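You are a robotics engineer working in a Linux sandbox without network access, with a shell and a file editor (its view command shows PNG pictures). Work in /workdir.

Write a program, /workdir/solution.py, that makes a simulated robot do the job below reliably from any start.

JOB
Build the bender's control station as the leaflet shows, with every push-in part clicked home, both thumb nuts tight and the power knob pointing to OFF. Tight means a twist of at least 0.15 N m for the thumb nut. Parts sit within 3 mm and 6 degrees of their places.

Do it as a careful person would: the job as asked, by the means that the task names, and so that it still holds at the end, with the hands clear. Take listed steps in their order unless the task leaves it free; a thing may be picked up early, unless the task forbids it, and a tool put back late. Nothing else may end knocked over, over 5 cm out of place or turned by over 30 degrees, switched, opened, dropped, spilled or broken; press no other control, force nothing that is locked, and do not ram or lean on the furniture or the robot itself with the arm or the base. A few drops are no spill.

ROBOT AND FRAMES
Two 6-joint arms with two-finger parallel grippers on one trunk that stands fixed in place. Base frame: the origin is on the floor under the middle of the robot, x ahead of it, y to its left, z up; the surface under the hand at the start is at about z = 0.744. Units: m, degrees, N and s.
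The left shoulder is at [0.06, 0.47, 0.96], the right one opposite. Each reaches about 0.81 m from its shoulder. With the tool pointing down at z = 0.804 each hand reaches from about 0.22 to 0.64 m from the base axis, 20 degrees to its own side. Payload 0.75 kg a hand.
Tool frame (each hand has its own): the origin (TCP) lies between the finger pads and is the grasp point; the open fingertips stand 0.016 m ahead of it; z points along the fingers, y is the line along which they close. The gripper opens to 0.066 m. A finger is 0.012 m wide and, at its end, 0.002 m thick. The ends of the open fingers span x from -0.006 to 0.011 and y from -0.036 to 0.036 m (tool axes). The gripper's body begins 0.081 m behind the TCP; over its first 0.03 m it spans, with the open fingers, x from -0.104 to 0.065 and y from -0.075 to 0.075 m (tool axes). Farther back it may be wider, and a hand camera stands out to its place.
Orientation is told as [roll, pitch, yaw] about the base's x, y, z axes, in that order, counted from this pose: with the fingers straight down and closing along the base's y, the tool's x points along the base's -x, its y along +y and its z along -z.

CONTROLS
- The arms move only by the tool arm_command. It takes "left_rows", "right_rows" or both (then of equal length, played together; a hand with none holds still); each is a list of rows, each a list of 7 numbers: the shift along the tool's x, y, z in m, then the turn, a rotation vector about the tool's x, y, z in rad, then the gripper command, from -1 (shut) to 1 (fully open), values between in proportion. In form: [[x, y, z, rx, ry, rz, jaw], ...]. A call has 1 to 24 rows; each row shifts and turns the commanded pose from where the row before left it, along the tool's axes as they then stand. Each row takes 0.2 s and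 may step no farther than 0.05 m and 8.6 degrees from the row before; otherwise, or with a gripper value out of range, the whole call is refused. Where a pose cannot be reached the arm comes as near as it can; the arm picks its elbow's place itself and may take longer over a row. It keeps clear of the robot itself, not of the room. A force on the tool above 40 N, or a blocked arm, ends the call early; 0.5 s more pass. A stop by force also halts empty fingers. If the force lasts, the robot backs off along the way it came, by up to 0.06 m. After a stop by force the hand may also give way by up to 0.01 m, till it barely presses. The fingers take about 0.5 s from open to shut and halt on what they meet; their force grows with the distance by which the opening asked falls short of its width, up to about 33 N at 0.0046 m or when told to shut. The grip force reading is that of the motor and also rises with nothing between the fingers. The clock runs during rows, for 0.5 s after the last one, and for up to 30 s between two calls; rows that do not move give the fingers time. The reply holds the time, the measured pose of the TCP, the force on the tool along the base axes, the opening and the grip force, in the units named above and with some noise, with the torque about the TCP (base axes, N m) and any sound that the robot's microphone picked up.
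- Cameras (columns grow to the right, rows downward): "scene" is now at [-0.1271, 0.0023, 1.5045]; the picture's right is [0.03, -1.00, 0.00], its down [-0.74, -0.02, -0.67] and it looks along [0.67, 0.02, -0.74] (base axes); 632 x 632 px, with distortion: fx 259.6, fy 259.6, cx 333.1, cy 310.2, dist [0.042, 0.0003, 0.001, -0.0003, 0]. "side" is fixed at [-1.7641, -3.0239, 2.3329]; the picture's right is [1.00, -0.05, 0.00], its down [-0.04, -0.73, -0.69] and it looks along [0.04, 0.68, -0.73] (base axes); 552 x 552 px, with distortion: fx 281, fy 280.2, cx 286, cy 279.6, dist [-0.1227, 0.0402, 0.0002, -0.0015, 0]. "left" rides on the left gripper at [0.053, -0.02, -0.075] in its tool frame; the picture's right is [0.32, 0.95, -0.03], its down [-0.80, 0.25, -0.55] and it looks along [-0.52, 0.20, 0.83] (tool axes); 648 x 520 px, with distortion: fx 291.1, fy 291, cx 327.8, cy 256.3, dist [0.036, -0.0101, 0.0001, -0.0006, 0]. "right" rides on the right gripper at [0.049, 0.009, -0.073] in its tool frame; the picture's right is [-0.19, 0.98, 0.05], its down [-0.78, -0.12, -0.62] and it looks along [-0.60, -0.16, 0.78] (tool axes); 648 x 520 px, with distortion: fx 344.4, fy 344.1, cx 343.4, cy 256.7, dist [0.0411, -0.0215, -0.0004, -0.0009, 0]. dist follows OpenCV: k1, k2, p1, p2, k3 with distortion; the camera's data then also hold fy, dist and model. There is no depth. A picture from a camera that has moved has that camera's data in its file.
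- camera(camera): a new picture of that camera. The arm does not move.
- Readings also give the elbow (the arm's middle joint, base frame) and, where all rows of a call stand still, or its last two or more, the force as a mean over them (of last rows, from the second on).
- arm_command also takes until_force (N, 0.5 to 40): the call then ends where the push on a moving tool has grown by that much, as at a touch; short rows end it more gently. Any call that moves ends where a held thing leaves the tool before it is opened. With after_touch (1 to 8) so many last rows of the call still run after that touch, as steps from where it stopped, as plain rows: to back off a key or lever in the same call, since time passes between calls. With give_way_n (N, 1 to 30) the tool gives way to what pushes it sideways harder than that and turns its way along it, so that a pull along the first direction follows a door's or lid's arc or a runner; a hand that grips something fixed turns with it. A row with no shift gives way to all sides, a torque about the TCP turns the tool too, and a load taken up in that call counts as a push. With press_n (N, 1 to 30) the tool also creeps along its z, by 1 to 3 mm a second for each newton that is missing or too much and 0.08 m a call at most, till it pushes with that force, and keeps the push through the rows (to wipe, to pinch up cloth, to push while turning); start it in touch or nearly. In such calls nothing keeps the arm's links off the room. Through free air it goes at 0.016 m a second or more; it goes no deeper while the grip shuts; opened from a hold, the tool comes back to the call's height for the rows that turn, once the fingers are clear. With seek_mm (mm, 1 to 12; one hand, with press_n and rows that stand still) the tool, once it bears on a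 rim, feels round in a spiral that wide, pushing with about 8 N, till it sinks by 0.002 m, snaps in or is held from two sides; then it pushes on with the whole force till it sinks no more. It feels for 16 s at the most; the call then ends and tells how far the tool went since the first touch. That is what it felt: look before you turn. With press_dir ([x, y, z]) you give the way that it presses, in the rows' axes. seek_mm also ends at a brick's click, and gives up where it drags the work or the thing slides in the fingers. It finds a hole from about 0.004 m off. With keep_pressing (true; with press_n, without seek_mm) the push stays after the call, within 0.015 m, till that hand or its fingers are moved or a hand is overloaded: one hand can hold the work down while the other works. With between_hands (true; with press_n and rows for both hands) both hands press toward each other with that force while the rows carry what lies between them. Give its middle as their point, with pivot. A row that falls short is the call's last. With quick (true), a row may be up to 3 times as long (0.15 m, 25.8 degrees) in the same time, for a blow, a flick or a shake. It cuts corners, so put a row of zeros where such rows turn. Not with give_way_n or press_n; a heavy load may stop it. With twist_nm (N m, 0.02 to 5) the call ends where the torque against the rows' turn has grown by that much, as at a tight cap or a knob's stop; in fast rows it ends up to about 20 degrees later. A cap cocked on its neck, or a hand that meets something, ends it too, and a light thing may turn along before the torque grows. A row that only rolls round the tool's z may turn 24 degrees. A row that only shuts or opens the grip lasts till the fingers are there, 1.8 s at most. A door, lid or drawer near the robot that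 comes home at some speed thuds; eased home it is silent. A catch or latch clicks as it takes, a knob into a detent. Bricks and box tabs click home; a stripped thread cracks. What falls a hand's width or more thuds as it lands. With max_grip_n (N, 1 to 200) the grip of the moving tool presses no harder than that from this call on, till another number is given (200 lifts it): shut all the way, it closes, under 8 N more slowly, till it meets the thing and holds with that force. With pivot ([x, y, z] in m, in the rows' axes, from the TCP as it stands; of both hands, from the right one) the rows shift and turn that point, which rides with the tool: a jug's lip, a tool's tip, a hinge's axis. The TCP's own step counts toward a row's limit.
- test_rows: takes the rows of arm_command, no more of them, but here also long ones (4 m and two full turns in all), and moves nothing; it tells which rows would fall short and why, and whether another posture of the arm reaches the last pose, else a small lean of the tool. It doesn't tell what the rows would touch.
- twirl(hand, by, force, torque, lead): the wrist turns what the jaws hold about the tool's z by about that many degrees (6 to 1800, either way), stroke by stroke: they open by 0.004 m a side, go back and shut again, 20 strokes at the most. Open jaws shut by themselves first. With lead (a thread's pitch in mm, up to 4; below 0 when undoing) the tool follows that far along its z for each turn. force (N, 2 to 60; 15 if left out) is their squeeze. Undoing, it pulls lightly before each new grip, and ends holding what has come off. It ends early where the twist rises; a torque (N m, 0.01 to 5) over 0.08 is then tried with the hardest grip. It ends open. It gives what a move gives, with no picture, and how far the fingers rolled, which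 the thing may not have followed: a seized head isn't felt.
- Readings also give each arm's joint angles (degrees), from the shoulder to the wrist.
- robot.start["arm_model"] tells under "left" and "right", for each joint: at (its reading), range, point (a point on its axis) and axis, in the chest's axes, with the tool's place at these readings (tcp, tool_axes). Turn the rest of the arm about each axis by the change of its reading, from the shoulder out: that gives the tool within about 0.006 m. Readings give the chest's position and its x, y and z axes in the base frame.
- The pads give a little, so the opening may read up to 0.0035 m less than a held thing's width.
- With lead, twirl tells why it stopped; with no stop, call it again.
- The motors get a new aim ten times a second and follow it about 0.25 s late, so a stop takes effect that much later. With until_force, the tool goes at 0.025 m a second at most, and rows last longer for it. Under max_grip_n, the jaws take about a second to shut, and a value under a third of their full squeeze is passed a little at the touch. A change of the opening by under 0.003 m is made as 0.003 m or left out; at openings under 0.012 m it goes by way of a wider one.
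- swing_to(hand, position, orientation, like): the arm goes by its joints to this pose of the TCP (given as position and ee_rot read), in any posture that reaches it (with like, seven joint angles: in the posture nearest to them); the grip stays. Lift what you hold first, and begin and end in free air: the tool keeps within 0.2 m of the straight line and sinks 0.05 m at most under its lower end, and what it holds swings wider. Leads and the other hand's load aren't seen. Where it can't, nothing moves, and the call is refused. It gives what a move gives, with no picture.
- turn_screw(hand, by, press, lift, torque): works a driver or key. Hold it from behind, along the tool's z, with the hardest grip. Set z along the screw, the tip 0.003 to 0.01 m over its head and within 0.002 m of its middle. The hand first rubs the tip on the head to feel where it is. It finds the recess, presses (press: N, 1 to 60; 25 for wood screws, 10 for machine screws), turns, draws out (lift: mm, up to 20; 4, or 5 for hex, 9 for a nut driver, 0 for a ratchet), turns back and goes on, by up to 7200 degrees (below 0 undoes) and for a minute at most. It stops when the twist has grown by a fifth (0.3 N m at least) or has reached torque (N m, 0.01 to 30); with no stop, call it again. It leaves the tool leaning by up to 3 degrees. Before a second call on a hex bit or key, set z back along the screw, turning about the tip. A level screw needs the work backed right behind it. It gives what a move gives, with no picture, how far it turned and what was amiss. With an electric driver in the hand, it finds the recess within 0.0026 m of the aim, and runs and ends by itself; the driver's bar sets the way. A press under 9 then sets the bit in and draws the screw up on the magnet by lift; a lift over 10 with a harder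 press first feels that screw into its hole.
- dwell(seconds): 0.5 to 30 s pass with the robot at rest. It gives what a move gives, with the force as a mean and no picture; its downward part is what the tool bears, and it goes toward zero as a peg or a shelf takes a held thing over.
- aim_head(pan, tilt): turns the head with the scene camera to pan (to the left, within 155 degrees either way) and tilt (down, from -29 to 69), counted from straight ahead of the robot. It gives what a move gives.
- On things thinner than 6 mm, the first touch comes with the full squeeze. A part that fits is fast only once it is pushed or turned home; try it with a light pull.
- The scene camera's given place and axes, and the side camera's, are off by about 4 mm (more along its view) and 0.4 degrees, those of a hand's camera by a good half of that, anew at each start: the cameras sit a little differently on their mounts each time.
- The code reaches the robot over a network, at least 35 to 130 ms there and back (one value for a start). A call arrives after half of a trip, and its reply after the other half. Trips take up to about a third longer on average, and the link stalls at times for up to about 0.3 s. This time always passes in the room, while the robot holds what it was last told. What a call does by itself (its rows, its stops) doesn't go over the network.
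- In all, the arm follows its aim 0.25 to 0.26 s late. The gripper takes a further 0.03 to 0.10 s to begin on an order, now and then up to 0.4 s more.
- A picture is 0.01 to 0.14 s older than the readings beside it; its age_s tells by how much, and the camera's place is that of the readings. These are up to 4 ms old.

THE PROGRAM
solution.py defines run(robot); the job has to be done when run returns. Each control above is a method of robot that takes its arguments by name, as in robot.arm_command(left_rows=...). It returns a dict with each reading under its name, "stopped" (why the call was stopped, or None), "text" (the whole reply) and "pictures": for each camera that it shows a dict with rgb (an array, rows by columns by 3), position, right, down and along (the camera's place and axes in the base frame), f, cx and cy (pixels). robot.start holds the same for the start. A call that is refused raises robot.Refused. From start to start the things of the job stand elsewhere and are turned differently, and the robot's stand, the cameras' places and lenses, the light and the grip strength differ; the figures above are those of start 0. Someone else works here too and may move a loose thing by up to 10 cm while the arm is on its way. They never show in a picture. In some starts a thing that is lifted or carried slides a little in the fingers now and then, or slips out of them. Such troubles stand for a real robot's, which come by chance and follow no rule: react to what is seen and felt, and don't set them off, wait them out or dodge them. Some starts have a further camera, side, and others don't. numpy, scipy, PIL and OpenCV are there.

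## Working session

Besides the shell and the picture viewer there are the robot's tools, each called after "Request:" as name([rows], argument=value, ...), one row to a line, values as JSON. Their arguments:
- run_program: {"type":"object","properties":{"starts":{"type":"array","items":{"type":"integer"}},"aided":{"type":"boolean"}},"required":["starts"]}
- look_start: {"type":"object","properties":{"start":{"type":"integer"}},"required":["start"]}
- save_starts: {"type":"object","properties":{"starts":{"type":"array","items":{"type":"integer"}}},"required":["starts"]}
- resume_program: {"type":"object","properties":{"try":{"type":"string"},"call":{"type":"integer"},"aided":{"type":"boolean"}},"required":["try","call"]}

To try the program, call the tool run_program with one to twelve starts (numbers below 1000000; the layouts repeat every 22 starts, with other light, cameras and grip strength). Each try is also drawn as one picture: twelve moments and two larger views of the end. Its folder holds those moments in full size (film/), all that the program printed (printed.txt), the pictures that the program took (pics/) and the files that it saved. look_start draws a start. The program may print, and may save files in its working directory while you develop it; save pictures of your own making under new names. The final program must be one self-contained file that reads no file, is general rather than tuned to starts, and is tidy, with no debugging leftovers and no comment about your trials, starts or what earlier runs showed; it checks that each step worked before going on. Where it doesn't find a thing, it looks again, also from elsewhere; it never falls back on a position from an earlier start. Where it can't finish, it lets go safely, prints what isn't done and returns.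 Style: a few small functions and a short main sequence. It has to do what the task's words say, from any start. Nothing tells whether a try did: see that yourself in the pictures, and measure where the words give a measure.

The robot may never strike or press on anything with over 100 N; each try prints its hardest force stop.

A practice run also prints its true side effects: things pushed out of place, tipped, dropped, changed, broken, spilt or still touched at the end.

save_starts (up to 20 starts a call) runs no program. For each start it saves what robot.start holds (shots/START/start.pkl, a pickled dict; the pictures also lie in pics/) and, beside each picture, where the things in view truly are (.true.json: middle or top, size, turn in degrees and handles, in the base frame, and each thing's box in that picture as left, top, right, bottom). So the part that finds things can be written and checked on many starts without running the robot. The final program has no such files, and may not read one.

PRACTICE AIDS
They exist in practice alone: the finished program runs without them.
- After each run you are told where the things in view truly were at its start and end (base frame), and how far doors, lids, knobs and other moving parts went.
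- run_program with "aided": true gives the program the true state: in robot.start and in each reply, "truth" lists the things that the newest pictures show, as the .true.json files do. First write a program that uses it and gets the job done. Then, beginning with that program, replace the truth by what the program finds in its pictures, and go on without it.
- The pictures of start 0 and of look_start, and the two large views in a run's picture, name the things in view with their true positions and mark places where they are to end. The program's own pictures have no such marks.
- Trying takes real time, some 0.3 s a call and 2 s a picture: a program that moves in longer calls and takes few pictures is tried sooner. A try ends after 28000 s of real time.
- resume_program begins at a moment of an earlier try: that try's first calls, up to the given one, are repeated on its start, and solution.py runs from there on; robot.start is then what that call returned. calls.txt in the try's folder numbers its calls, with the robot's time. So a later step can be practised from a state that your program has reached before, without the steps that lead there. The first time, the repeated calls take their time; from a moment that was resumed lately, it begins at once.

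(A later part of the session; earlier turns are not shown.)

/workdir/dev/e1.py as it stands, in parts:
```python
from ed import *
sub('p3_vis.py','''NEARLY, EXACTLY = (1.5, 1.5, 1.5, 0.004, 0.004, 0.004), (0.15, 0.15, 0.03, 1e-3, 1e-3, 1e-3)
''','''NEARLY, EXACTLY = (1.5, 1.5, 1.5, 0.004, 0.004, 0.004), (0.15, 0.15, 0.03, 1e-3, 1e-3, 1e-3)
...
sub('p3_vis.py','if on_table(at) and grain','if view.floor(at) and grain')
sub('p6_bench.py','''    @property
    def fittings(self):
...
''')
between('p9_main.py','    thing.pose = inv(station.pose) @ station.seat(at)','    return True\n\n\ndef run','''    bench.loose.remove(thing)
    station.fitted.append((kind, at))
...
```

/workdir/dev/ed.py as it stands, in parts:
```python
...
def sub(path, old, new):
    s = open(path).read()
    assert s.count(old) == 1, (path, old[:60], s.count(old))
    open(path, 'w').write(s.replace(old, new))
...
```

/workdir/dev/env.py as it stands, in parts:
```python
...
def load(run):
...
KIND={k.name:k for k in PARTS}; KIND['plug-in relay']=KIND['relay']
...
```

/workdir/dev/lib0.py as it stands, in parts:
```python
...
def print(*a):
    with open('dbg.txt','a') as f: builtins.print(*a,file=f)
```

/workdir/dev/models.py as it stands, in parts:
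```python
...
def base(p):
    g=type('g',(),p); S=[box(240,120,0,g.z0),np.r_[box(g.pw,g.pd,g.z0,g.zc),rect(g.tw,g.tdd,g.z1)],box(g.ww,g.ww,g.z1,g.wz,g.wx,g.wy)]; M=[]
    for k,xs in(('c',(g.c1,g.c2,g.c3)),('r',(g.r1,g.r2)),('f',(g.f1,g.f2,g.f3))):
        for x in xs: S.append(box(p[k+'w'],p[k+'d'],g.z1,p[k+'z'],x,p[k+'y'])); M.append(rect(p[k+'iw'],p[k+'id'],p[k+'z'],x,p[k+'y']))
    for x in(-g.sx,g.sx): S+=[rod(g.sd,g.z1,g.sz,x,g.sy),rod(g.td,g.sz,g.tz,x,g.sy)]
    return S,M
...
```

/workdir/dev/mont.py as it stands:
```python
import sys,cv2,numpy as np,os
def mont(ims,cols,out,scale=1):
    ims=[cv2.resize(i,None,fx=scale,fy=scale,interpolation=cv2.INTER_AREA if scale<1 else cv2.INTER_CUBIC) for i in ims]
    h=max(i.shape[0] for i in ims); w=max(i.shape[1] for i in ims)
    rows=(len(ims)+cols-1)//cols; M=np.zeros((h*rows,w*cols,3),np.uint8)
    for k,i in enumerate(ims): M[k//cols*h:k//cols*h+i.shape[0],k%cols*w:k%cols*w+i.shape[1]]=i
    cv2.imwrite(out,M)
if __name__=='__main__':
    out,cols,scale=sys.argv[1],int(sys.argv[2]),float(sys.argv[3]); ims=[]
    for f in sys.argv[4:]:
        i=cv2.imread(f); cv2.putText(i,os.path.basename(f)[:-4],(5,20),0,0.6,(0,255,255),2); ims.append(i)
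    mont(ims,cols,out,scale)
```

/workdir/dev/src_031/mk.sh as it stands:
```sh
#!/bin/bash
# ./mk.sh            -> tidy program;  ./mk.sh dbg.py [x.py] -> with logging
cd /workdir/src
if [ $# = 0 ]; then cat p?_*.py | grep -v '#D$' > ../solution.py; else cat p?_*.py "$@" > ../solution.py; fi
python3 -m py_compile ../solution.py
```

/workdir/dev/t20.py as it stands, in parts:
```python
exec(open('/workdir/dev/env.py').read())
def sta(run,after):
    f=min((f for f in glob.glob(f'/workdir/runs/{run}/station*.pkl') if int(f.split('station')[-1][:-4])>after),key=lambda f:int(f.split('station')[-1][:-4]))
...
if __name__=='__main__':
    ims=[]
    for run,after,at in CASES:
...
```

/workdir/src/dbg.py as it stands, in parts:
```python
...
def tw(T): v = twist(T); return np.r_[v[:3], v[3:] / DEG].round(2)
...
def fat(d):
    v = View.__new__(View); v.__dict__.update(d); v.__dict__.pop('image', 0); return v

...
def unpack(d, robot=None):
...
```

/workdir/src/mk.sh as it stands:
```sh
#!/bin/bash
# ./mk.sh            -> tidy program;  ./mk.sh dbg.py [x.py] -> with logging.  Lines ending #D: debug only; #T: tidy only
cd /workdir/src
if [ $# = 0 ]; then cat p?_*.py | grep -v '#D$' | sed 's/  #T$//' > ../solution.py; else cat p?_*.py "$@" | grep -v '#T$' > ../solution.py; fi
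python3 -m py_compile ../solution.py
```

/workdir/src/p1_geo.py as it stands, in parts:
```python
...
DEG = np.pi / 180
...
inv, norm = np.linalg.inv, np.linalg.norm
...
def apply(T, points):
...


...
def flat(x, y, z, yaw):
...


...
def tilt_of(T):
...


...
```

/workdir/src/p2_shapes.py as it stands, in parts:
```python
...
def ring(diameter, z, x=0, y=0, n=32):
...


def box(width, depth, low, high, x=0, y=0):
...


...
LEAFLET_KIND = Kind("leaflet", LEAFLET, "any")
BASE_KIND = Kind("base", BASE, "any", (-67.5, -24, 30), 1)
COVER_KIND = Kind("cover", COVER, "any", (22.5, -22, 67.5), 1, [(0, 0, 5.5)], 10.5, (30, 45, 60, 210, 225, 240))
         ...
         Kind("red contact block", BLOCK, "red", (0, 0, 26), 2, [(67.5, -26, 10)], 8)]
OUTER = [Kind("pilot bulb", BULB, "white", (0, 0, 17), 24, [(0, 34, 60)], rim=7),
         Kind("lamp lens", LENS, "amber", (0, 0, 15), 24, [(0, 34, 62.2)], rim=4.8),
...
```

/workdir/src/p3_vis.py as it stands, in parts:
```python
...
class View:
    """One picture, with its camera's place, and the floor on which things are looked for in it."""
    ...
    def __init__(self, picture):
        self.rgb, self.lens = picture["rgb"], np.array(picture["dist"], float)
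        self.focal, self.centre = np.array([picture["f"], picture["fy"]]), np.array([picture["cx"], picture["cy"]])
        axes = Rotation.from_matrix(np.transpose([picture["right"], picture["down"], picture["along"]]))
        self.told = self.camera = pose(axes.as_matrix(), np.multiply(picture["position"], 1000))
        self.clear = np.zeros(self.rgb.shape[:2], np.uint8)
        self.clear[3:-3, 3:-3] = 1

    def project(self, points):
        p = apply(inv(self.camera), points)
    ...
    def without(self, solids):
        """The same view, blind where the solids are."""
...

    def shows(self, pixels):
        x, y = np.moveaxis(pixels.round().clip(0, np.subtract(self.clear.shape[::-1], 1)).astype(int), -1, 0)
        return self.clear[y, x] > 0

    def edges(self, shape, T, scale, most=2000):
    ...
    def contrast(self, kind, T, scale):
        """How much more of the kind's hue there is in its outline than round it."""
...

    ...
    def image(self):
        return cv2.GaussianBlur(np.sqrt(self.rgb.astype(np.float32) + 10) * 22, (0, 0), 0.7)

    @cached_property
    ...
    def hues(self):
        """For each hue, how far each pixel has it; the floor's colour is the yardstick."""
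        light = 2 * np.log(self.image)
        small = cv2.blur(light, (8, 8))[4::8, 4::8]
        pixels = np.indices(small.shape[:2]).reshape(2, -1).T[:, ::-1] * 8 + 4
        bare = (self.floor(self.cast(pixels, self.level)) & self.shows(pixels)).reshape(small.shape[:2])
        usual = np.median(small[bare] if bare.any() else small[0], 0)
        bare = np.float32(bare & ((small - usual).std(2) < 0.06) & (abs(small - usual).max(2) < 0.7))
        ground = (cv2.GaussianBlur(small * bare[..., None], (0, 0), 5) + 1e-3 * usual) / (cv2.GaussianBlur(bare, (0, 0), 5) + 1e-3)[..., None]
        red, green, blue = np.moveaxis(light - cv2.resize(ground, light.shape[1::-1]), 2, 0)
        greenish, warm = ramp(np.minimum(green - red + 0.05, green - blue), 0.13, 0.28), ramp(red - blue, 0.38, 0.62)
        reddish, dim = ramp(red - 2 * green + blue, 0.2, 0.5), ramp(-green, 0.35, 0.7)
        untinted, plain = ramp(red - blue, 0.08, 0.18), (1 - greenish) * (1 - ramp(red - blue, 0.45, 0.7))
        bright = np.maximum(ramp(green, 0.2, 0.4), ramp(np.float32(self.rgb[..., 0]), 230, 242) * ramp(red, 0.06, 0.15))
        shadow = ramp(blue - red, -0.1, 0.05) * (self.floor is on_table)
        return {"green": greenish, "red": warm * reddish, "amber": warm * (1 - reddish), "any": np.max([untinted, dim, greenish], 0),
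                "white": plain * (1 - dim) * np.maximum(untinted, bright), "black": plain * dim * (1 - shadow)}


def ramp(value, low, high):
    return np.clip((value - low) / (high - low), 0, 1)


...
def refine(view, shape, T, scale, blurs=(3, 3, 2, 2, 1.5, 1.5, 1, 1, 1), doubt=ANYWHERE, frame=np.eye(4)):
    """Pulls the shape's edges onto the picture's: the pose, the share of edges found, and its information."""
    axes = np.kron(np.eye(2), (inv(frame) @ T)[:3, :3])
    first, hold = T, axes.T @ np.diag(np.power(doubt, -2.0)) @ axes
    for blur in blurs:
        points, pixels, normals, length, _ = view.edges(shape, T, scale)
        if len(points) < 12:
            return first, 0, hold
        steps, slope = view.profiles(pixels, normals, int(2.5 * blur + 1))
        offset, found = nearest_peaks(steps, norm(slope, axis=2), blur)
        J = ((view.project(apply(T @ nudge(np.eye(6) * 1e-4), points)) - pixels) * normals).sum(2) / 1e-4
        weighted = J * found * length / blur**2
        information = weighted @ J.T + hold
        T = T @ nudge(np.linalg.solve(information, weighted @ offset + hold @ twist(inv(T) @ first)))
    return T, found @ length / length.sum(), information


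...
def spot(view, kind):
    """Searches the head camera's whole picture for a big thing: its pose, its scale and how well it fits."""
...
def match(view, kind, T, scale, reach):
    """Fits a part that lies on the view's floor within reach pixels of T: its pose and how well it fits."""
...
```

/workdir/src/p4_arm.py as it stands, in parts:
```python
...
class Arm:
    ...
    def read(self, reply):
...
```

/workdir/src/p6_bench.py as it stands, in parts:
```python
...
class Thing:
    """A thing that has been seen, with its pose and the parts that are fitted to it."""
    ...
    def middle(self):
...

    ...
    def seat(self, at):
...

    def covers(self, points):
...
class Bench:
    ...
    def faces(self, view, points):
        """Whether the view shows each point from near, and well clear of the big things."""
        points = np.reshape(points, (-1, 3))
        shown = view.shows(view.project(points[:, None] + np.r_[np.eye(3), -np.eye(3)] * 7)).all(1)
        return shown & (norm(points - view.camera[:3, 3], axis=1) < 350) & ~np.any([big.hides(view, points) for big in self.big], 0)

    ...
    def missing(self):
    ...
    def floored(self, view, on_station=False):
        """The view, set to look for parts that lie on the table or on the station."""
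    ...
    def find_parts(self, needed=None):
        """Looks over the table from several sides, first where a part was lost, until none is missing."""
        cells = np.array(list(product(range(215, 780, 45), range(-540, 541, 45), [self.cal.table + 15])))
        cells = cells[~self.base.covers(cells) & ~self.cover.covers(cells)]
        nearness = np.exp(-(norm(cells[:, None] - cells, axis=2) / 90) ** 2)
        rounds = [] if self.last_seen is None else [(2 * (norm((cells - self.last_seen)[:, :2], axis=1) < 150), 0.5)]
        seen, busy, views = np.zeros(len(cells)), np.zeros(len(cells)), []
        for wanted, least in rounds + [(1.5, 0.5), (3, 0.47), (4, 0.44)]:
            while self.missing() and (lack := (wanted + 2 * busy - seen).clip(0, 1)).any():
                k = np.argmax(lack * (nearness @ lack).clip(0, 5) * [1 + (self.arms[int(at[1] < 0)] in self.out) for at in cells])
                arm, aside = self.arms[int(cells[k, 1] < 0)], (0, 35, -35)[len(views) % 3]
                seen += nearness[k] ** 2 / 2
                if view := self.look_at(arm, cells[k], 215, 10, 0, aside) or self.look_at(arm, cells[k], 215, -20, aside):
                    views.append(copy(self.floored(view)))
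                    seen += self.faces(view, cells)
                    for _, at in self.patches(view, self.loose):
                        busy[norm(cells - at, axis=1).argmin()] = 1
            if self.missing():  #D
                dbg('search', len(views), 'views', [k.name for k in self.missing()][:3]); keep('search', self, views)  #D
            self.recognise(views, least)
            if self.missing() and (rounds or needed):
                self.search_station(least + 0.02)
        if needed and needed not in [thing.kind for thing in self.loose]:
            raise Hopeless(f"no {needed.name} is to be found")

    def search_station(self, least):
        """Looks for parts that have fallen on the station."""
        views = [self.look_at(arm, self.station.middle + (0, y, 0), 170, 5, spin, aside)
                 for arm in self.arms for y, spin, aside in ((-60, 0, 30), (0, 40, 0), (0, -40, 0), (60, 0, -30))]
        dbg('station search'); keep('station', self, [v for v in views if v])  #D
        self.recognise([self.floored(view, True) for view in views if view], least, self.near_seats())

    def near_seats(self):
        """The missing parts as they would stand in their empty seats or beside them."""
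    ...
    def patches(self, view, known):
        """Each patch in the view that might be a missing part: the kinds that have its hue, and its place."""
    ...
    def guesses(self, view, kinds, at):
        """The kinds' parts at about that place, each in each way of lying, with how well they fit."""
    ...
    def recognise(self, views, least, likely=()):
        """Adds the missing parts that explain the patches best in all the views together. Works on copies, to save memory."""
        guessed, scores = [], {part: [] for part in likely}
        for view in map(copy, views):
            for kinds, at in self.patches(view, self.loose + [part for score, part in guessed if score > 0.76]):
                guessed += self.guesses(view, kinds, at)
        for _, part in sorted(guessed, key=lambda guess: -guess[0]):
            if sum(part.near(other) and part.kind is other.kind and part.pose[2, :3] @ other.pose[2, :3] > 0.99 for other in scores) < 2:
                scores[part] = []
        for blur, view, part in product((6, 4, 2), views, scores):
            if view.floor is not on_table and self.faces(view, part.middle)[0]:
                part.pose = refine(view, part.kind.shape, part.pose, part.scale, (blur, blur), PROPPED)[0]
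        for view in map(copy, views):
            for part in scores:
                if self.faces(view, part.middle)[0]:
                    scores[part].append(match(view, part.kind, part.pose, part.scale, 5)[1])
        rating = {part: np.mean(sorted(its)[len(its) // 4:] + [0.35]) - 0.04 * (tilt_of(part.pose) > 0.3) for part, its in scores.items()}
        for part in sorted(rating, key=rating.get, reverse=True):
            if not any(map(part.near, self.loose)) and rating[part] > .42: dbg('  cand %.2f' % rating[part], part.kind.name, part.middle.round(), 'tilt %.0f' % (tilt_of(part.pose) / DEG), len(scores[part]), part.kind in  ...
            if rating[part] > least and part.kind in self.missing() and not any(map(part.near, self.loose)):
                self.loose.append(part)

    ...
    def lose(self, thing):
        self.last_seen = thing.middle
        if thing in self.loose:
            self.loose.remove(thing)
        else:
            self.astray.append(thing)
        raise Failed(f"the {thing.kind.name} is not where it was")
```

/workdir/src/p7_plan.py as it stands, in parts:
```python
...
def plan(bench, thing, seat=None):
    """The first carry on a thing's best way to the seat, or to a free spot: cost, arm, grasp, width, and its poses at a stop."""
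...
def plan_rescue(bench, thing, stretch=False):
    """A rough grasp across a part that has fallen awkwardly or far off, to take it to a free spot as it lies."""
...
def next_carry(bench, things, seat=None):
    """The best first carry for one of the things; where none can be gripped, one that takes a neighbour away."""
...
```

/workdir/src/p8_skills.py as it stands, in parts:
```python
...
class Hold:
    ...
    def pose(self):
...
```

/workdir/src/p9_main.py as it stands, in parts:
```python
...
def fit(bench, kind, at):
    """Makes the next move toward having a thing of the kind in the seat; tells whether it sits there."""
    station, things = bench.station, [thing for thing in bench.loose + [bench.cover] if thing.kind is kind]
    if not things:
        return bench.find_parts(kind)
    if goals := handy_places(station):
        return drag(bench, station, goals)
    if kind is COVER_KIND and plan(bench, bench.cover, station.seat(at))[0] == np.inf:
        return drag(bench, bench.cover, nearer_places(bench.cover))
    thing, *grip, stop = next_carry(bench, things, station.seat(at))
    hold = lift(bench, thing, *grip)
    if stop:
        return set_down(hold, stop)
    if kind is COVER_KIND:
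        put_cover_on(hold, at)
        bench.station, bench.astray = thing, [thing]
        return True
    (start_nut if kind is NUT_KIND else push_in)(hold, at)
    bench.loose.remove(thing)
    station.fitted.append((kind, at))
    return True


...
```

View /tmp/m.png

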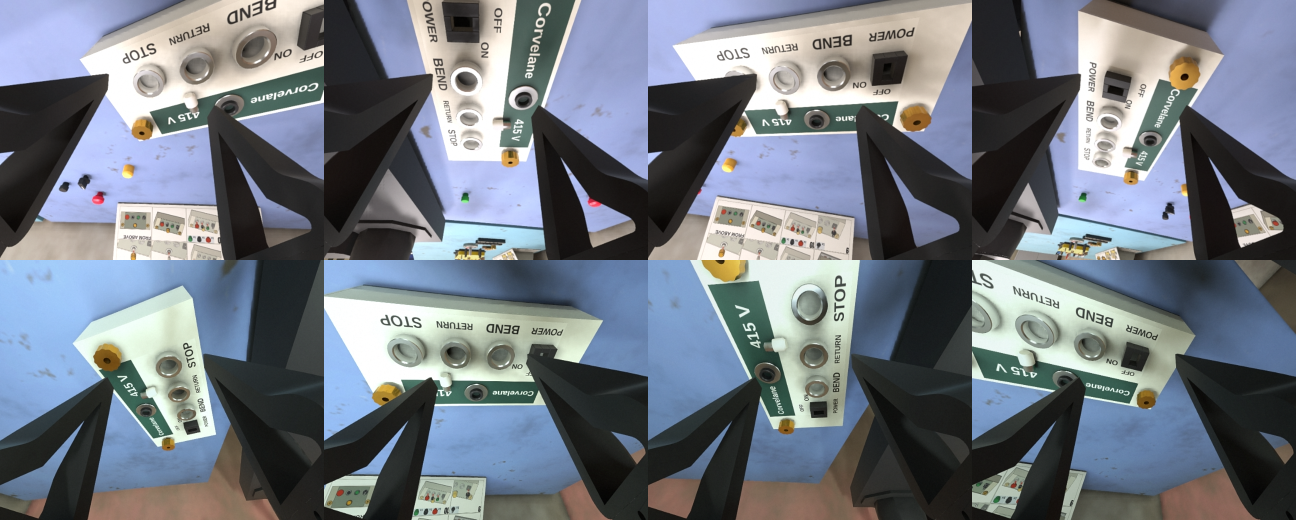

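```bash
cd /workdir/dev; cat ed.py; cp -r ../src /tmp/src_046; cat > e.py <<'E'
from ed import *
sub('p3_vis.py','ramp(red - 2 * green + blue, 0.2, 0.5)','ramp(red - 1.4 * green + 0.4 * blue, 0.47, 0.72)')
sub('p3_vis.py','''        return cv2.GaussianBlur(np.sqrt(self.rgb.astype(np.float32) + 10) * 22, (0, 0), 0.7)
''','''        gain = max(90 / float(self.rgb.mean()), 1)
        return cv2.GaussianBlur(np.sqrt(self.rgb.astype(np.float32) * gain + 10) * 22, (0, 0), 0.7)
''')
sub('p3_vis.py','''        self.clear[3:-3, 3:-3] = 1
''','''        self.clear[3:-3, 3:-3] = 1
        self.glare = cv2.erode(np.uint8(cv2.blur(self.rgb, (3, 3)).min(2) > 245), np.ones((7, 7)))
''')
sub('p3_vis.py','''    def shows(self, pixels):
        x, y = np.moveaxis(pixels.round().clip(0, np.subtract(self.clear.shape[::-1], 1)).astype(int), -1, 0)
        return self.clear[y, x] > 0
''','''    def shows(self, pixels):
        return marked(self.clear, pixels)
''')
sub('p3_vis.py','''def ramp(value''','''def marked(mask, pixels):
    x, y = np.moveaxis(pixels.round().clip(0, np.subtract(mask.shape[::-1], 1)).astype(int), -1, 0)
    return mask[y, x] > 0


def ramp(value''')
sub('p3_vis.py','''    return T, found @ length / length.sum(), information''','''    return T, np.where(marked(view.glare, pixels), 0.45, found) @ length / length.sum(), information''')
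sub('p6_bench.py','''        shown = view.shows(view.project(points[:, None] + np.r_[np.eye(3), -np.eye(3)] * 7)).all(1)
''','''        pixels = view.project(points[:, None] + np.r_[np.eye(3), -np.eye(3)] * 7)
        shown = (view.shows(pixels) & ~marked(view.glare, pixels)).all(1)
''')
sub('p6_bench.py','from near, and well clear of the big things','from near, free of glare and well clear of the big things')
sub('dbg.py',"v.__dict__.pop('image', 0); return v","v.__dict__.pop('image', 0); v.glare = cv2.erode(np.uint8(cv2.blur(v.rgb, (3, 3)).min(2) > 245), np.ones((7, 7))); return v")
E
python3 e.py; cat > t44.py <<'E'
__name__='x'; exec(open('/workdir/dev/t20.py').read())
import copy as _c; copy=_c.copy
dbg=print
for n in 277,507:
    d,V=pickle.load(open(f'/workdir/runs/046_start112/search{n}.pkl','rb')); b=unpack(d); V=[b.floored(fat(v)) for v in V]; b.recognise(V,.5); print()
for s in 906,22,29:
    v=View(pickle.load(open(f'/workdir/shots/{s}/start.pkl','rb'))['pictures']['scene'])
    tr=[t for t in __import__('json').load(open(f'/workdir/shots/{s}/pics/000_scene.true.json')) if 'station' in t['name']]; print([(t['centre'],t['yaw']) for t in tr])
    for k in LEAFLET_KIND,COVER_KIND,BASE_KIND:
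        T,sc,score=spot(v,k); print(s,k.name,tw(T),'%.2f %.2f'%(sc,score)); v=v.without(Thing(k,T,sc).solids)
E
time python3 t44.py
```

```text
import os
os.chdir('/workdir/src')
def sub(path, old, new):
    s = open(path).read()
    assert s.count(old) == 1, (path, old[:60], s.count(old))
    open(path, 'w').write(s.replace(old, new))
def between(path, a, b, new):
    s = open(path).read()
    assert s.count(a) == 1, (path, a, s.count(a))
    i = s.index(a); j = s.index(b, i + 1) if b else len(s)
    open(path, 'w').write(s[:i] + new + s[j:])
  cand 0.79 relay [ 436. -458.  769.] tilt 0 7 True
  cand 0.75 relay [ 427. -330.  769.] tilt 0 6 True
  cand 0.74 green contact block [ 641. -310.  767.] tilt 0 6 True
  cand 0.73 red contact block [ 461. -275.  767.] tilt 0 5 True
  cand 0.72 green button cap [ 353. -425.  759.] tilt 0 3 True
  cand 0.72 fuse carrier [ 535. -374.  763.] tilt 0 3 True
  cand 0.72 green contact block [ 370. -293.  767.] tilt 0 4 True
  cand 0.72 thumb nut [455. 215. 755.] tilt 0 6 True
  cand 0.71 lamp lens [468. 274. 759.] tilt 0 4 True
  cand 0.71 fuse carrier [ 361. -122.  763.] tilt 0 4 True
  cand 0.70 stop button cap [ 570. -327.  764.] tilt 0 4 True
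  cand 0.66 black button cap [ 434. -499.  759.] tilt 0 5 True
  cand 0.64 thumb nut [427.  74. 755.] tilt 0 5 True
  cand 0.63 fuse carrier [ 458. -391.  763.] tilt 0 4 True
  cand 0.61 power knob [ 538. -437.  762.] tilt 0 4 True

  cand 0.76 stop button cap [ 570. -327.  764.] tilt 0 7 True
Traceback (most recent call last):
  File "/workdir/dev/t44.py", line 8, in <module>
    tr=[t for t in __import__('json').load(open(f'/workdir/shots/{s}/pics/000_scene.true.json')) if 'station' in t['name']]; print([(t['centre'],t['yaw']) for t in tr])
                                                                                                                 ~^^^^^^^^
TypeError: string indices must be integers, not 'str'

real	1m31.832s
user	1m29.120s
sys	0m2.841s
```

```bash
cd /workdir/dev; cat > e.py <<'E'
from ed import *
sub('p6_bench.py','''        pixels = view.project(points[:, None] + np.r_[np.eye(3), -np.eye(3)] * 7)
        shown = (view.shows(pixels) & ~marked(view.glare, pixels)).all(1)
''','''        shown = view.shows(view.project(points[:, None] + np.r_[np.eye(3), -np.eye(3)] * 7)).all(1)
''')
sub('p6_bench.py','from near, free of glare and well clear of the big things','from near, and well clear of the big things')
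E
python3 e.py; cat > t44.py <<'E'
__name__='x'; exec(open('/workdir/dev/t20.py').read())
import copy as _c; copy=_c.copy
dbg=print
d,V=pickle.load(open(f'/workdir/runs/046_start112/search507.pkl','rb')); b=unpack(d); V=[b.floored(fat(v)) for v in V]
t=Thing(KIND['pilot bulb'],flat(529,135,b.cal.table,0),b.cal.scale)
for v in V:
    if b.faces(v,t.middle)[0]:
        T,s=match(v,t.kind,t.pose,t.scale,5); print(v.side,'%.2f %.2f'%(s,v.contrast(t.kind,T,t.scale)),T[:2,3],marked(v.glare,v.project(apply(T,ring(40,0,n=8)))).mean(),[at.round() for k,at in b.patches(v,b.loose) if norm(at-t.middle)<30])
for s in 906,22,29:
    v=View(pickle.load(open(f'/workdir/shots/{s}/start.pkl','rb'))['pictures']['scene'])
    tr=[t for t in __import__('json').load(open(f'/workdir/shots/{s}/pics/000_scene.true.json'))['things'] if 'station' in t['name']]; print([(t['centre'],t['yaw']) for t in tr])
    for k in LEAFLET_KIND,COVER_KIND,BASE_KIND:
        T,sc,score=spot(v,k); print(s,k.name,tw(T),'%.2f %.2f'%(sc,score)); v=v.without(Thing(k,T,sc).solids)
E
time python3 t44.py
```

```text
left 0.25 0.00 [530.11 134.04] 1.0 []
left 0.25 0.02 [529.92 135.34] 1.0 []
left 0.23 0.01 [529.6 135.2] 1.0 []
left 0.71 0.65 [530.77 133.81] 0.0 [array([530., 132., 762.])]
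left 0.28 0.00 [529.71 134.46] 1.0 []
left 0.27 0.00 [529.85 133.65] 1.0 []
[([0.472, 0.18, 0.785], -69.0), ([0.583, 0.371, 0.784], -83.0)]
906 leaflet [773.53 145.94 744.     0.     0.   -72.86] 1.00 0.84
906 cover [600.5  379.96 744.     0.     0.   -83.44] 1.05 1.12
906 base [485.36 185.74 744.     0.     0.   -69.5 ] 1.05 1.22
[([0.535, 0.02, 0.782], -100.0), ([0.572, 0.31, 0.781], -77.0)]
22 leaflet [682.51 -70.37 744.    -0.     0.   -92.56] 0.95 0.76
22 cover [575.61 314.65 744.    -0.     0.   -76.21] 1.05 1.18
22 base [538.97  21.19 744.     0.     0.   -99.01] 1.00 1.14
[([0.473, -0.016, 0.77], -52.0), ([0.613, 0.244, 0.768], -80.0)]
29 leaflet [ 745.79  -59.23  744.     -0.      0.   -103.11] 1.05 0.73
29 cover [435.14 -20.3  744.     0.     0.   -53.97] 0.90 0.85
29 base [ 654.95  303.69  744.      0.     -0.   -172.41] 0.95 0.56
real	0m30.011s
user	0m29.851s
sys	0m0.250s
```

```bash
cd /workdir/dev; python3 - <<'E'
import cv2
from mont import mont
mont([cv2.imread(f'/workdir/shots/{s}/pics/000_scene.png')[180:420,150:470] for s in (29,906,6)],3,'/tmp/m.png',1.3)
E
ls -d ../runs/*start29
```

```text
ls: cannot access '../runs/*start29': No such file or directory
```

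View /tmp/m.png

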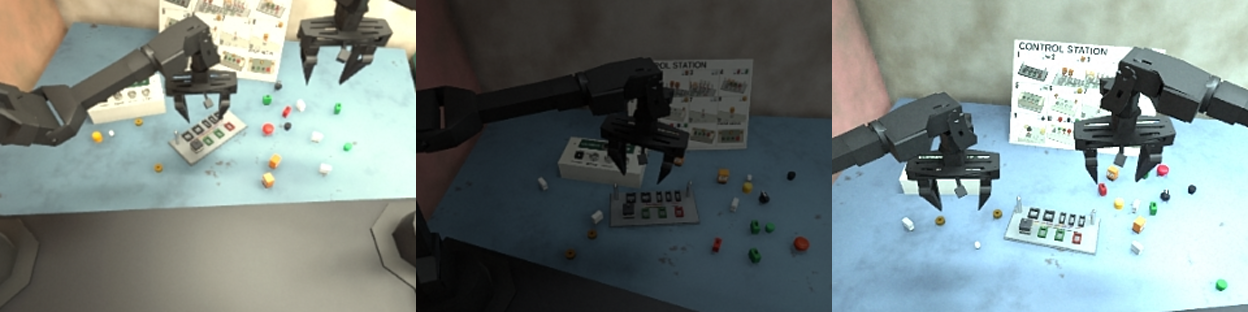

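```bash
cd /workdir/dev; grep -n "def ring" -A4 ../src/p2_shapes.py; cat > e.py <<'E'
from ed import *
sub('p3_vis.py','''        return marked(self.clear, pixels)
''','''        return marked(self.clear, pixels)

    def dazzled(self, points):
        """Whether the picture is burnt out round each point, so that nothing white would show there."""
        return marked(self.glare, self.project(points[..., None, :] + ring(40, -15, n=8))).mean(-1) > 0.5
''')
sub('p6_bench.py','seen += self.faces(view, cells)\n','seen += self.faces(view, cells) & ~view.dazzled(cells)\n')
sub('p6_bench.py','''                if self.faces(view, part.middle)[0]:
                    scores''','''                if self.faces(view, part.middle)[0] and not (part.kind.hue == "white" and view.dazzled(part.middle)):
                    scores''')
sub('p6_bench.py',"axis=1) < 150), 0.5)]","axis=1) < 150), 0.5, 0)]")
sub('p6_bench.py',"for wanted, least in rounds + [(1.5, 0.5), (3, 0.47), (4, 0.44)]:","for wanted, least, border in rounds + [(1.5, 0.5, 0), (3, 0.47, 180), (4.5, 0.44, -180)]:")
sub('p6_bench.py',"self.arms[int(at[1] < 0)] in self.out","self.arms[int(at[1] < border)] in self.out")
sub('p6_bench.py',"self.arms[int(cells[k, 1] < 0)]","self.arms[int(cells[k, 1] < border)]")
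sub('p6_bench.py','''        self.last_seen = thing.middle
        if thing in self.loose:
            self.loose.remove(thing)
''','''        if thing in self.loose:
            self.loose.remove(thing)
            self.last_seen = thing.middle
''')
E
python3 e.py; cat > t45.py <<'E'
__name__='x'; exec(open('/workdir/dev/t20.py').read())
import copy as _c; copy=_c.copy
CASES=[('046_start116',1608,'bulb 322,-71,820'),('046_start126',525,'fuse 349,4,763'),('041_start88',1386,'bulb 348,-32,824'),('041_start95',1438,'bulb 348,72,810'),('046_start112',1600,'none'),('041_start93',683,'none'),('041_start88',2787,'none'),('041_start97',1536,'none'),('041_start89',2099,'none'),('041_start95',825,'none')]
for run,after,tag in CASES[int(sys.argv[1])::2]:
    b,V=sta(run,after); L=[]; dbg=lambda *a:L.append(a); t=time.time(); st=b.station
    kind=KIND['pilot bulb' if st is b.cover else 'fuse carrier']; b.missing=lambda:[kind]
    G=[]
    for x,y in product(range(-108,109,18),range(-45,46,18)):
        at=apply(st.pose,(x,y,0)); at[2]=V[0].level+8
        vs=sorted((v for v in V if b.faces(v,at)[0]),key=lambda v:norm((v.camera[:3,3]-at)*(1,1,.5)))
        if vs and not any(norm((p.middle-at)[:2])<15 for p in st.parts): G+=b.guesses(vs[0],[kind],at)
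    G.sort(key=lambda g:-g[0]); t1=time.time()-t
    b.recognise(V,.52,[p for s,p in G[:30]]); print(tag,kind.name,len(G),'%.0f %.0fs'%(t1,time.time()-t),*[(a[0][7:],a[2],a[3]) for a in L[:3]])
E
(python3 t45.py 0 & python3 t45.py 1; wait)
```

```text
9:def ring(diameter, z, x=0, y=0, n=32):
10-    a = np.arange(n) * 2 * np.pi / n
11-    return np.c_[np.cos(a), np.sin(a), 0 * a] * diameter / 2 + [x, y, z]
12-
13-
bulb 322,-71,820 pilot bulb 2 6 9s ('0.49', array([321., -69., 820.]), 'tilt 91')
bulb 348,-32,824 pilot bulb 0 6 8s ('0.53', array([348., -32., 823.]), 'tilt 7')
none fuse carrier 17 8 19s ('0.49', array([329.,  62., 774.]), 'tilt 6')
none pilot bulb 1 5 7s
none pilot bulb 0 6 7s
fuse 349,4,763 fuse carrier 10 12 17s ('0.62', array([349.,   4., 763.]), 'tilt 79')
bulb 348,72,810 pilot bulb 5 6 8s ('0.61', array([347.,  72., 810.]), 'tilt 4')
none fuse carrier 16 12 16s ('0.75', array([372., -13., 761.]), 'tilt 2') ('0.69', array([374., -38., 760.]), 'tilt 2') ('0.64', array([374., -64., 761.]), 'tilt 2')
none pilot bulb 0 6 8s
none fuse carrier 32 11 16s ('0.79', array([343., -16., 762.]), 'tilt 2') ('0.74', array([344., -42., 761.]), 'tilt 0') ('0.70', array([344., -67., 761.]), 'tilt 1')
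```

```bash
cd /workdir/dev; cat > e.py <<'E'
from ed import *
sub('p9_main.py','''    thing, *grip, stop = next_carry(bench, things, station.seat(at))
''','''    fallen = [thing for thing in bench.loose if station.covers(thing.middle)]
    thing, *grip, stop = next_carry(bench, fallen) if fallen else next_carry(bench, things, station.seat(at))
''')
sub('p6_bench.py','''        self.recognise([self.floored(view, True) for view in views if view], least, self.near_seats())
''','''        views = [self.floored(view, True) for view in views if view]
        likely, pale = self.near_seats(), [kind for kind in self.missing() if kind.hue == "white"]
        for view, x, y in product(views[::3], range(-108, 109, 18), range(-45, 46, 18)):
            at = np.r_[apply(self.station.pose, (x, y, 0))[:2], view.level + 8]
            if self.faces(view, at)[0]:
                likely += [part for _, part in self.guesses(view, pale, at) if not any(map(part.near, self.station.parts))]
        self.recognise(views, least, likely)
''')
sub('p6_bench.py','"""Looks for parts that have fallen on the station."""','"""Looks for parts that have fallen on the station. White ones show there by their edges alone."""')
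E
python3 e.py; ls ../runs/046_start128/c11*; cat > t46.py <<'E'
exec(open('/workdir/dev/env.py').read())
import copy as _c; copy=_c.copy
b=unpack(pickle.load(open('/workdir/runs/046_start128/c1107.pkl','rb'))); t=[t for t in b.loose if 'red c' in t.kind.name][0]
print(tw(t.pose),t.pose[:3,2],apply(inv(b.leaflet.pose),t.middle),tw(b.leaflet.pose),b.leaflet.scale,[(p.kind.name,p.middle.round()) for p in b.loose if norm(p.middle-t.middle)<150])
print(plan(b,t,b.base.seat((67.5,-26,10)))[0],plan_rescue(b,t,True)[0])
L=LEAFLET_ROOM
for nm,R in ('none',[]),('tight',[box(410, 200 - y, 0, 1.6 * y + 16, 0, 100 + y / 2) for y in range(0, 150, 10)]):
    LEAFLET_ROOM=R; r=plan_rescue(b,t,True); print(nm,plan(b,t,b.base.seat((67.5,-26,10)))[0],r[0],r[1].side,180-tilt_of(t.pose@r[2])/DEG)
E
python3 t46.py
```

```text
../runs/046_start128/c1106.pkl
../runs/046_start128/c1107.pkl
[ 622.86  -74.85  743.97 -127.12   -0.36 -127.12] [1.   0.01 0.  ] [199.82  -0.78  -0.03] [ 699.17  116.8   744.      0.      0.   -106.32] 0.9500000000000001 [('red contact block', array([642., -75., 744.]))]
inf inf
none 665.1482248977202 653.0589004185092 right 35.99999999999997
tight inf inf left 69.37535399377612
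```

```bash
cd /workdir/dev; cat > t21.py <<'E'
__name__='x'; exec(open('/workdir/dev/t20.py').read())
import copy as _c; copy=_c.copy
CASES=[('046_start116',1608,'bulb 322,-71,820'),('046_start116',1700,'bulb 322,-71,820'),('046_start126',525,'fuse 349,4,763'),('046_start112',1600,'none'),('041_start88',2787,'knob 270,27,831'),('041_start89',2099,'blk 309,-30,829'),('041_start95',1727,'blk 285,-25,815'),('041_start97',1536,'lens 353,18,827'),('041_start88',1386,'bulb 348,-32,824'),('041_start91',1062,'nut 343,76,819'),('041_start91',1717,'stop 294,-71,828'),('041_start95',825,'g 294,-5,761'),('041_start95',1438,'bulb 348,72,810'),('041_start97',910,'g 305,0,771'),('041_start98',555,'relay 343,26,780'),('041_start93',683,'none'),('041_start90',414,'none'),('041_start88',493,'none')]
keep=lambda *a:0
for run,after,tag in CASES[int(sys.argv[1])::2]:
    b,V=sta(run,after); L=[]; dbg=lambda *a:len(a)>2 and L.append(a); n=len(b.loose); t=time.time(); it=iter(V); b.look_at=lambda *a:next(it,None)
    b.search_station(.52); print(tag,'%.0fs'%(time.time()-t),*[(a[0][7:],a[1],a[2],a[3]) for a in L[:2]])
E
(python3 t21.py 0 & python3 t21.py 1; wait) | sed 's/array//g'
```

```text
bulb 322,-71,820 15s ('0.48', 'pilot bulb', ([321., -69., 820.]), 'tilt 90') ('0.48', 'pilot bulb', ([321., -69., 820.]), 'tilt 90')
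none 15s
blk 309,-30,829 8s ('0.61', 'black button cap', ([307., -30., 828.]), 'tilt 26')
lens 353,18,827 3s ('0.72', 'lamp lens', ([352.,  17., 829.]), 'tilt 1')
nut 343,76,819 4s ('0.75', 'thumb nut', ([346.,  74., 819.]), 'tilt 1')
g 294,-5,761 11s ('0.59', 'green contact block', ([293.,  -1., 762.]), 'tilt 84')
g 305,0,771 11s ('0.56', 'green contact block', ([304.,  -1., 773.]), 'tilt 93')
none 10s
none 25s ('0.46', 'fuse carrier', ([344., -81., 775.]), 'tilt 7') ('0.46', 'fuse carrier', ([329., -26., 777.]), 'tilt 8')
bulb 322,-71,820 19s ('0.50', 'pilot bulb', ([321., -69., 820.]), 'tilt 91') ('0.49', 'pilot bulb', ([321., -69., 820.]), 'tilt 91')
fuse 349,4,763 45s ('0.62', 'fuse carrier', ([349.,   4., 763.]), 'tilt 79') ('0.46', 'fuse carrier', ([320.,   4., 762.]), 'tilt 10')
knob 270,27,831 37s ('0.44', 'power knob', ([351.,   3., 818.]), 'tilt 130')
blk 285,-25,815 8s ('0.64', 'black button cap', ([285., -26., 817.]), 'tilt 30')
bulb 348,-32,824 14s ('0.54', 'pilot bulb', ([349., -32., 823.]), 'tilt 3')
stop 294,-71,828 5s ('0.69', 'stop button cap', ([293., -70., 832.]), 'tilt 19')
bulb 348,72,810 15s ('0.61', 'pilot bulb', ([347.,  72., 810.]), 'tilt 4') ('0.42', 'pilot bulb', ([336.,   3., 814.]), 'tilt 17')
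relay 343,26,780 11s ('0.74', 'relay', ([342.,  22., 783.]), 'tilt 0') ('0.45', 'relay', ([326., -21., 783.]), 'tilt 13')
none 5s
```

```bash
cd /workdir/dev; cat > e.py <<'E'
from ed import *
sub('p6_bench.py','self.search_station(least + 0.02)','self.search_station(least + (0.03 if self.station is self.base else -0.01))')
import pickle
M={round(pickle.load(open(f'/workdir/shots/{s}/start.pkl','rb'))['pictures']['scene']['f'],2):m for s,m in {901:('right',.33),902:('right',2.1),903:('scene',2.1),904:('left',2.1),905:('left',.33)}.items()}
open('x4.py','w').write(f'''# wrong exposure, to test the perception
MODES = {M}
_run = run
class Exposed:
    def __init__(s, r):
        s.r, s.Refused = r, r.Refused; s.mode = MODES.get(round(r.start['pictures']['scene']['f'], 2), ('none', 1)); dbg('TEST MODE', s.mode); s.start = s.alter(r.start)
    def alter(s, reply):
        if p := reply.get('pictures', {{}}).get(s.mode[0]):
            p['rgb'] = ((p['rgb'] * float(s.mode[1])).clip(0, 255) + np.random.normal(0, 1.2, p['rgb'].shape)).clip(0, 255).astype(np.uint8)
        return reply
    def __getattr__(s, name): return (lambda **k: s.alter(s.r.camera(**k))) if name == 'camera' else getattr(s.r, name)
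def run(robot): _run(Exposed(robot))
''')
print(M)
E
python3 e.py; cd ../src; ./mk.sh dbg.py x4.py; rm -rf ../runs/*/pics
```

```text
{296.5: ('right', 0.33), 283.4: ('right', 2.1), 258.2: ('scene', 2.1), 246.0: ('left', 2.1), 270.6: ('left', 0.33)}
```

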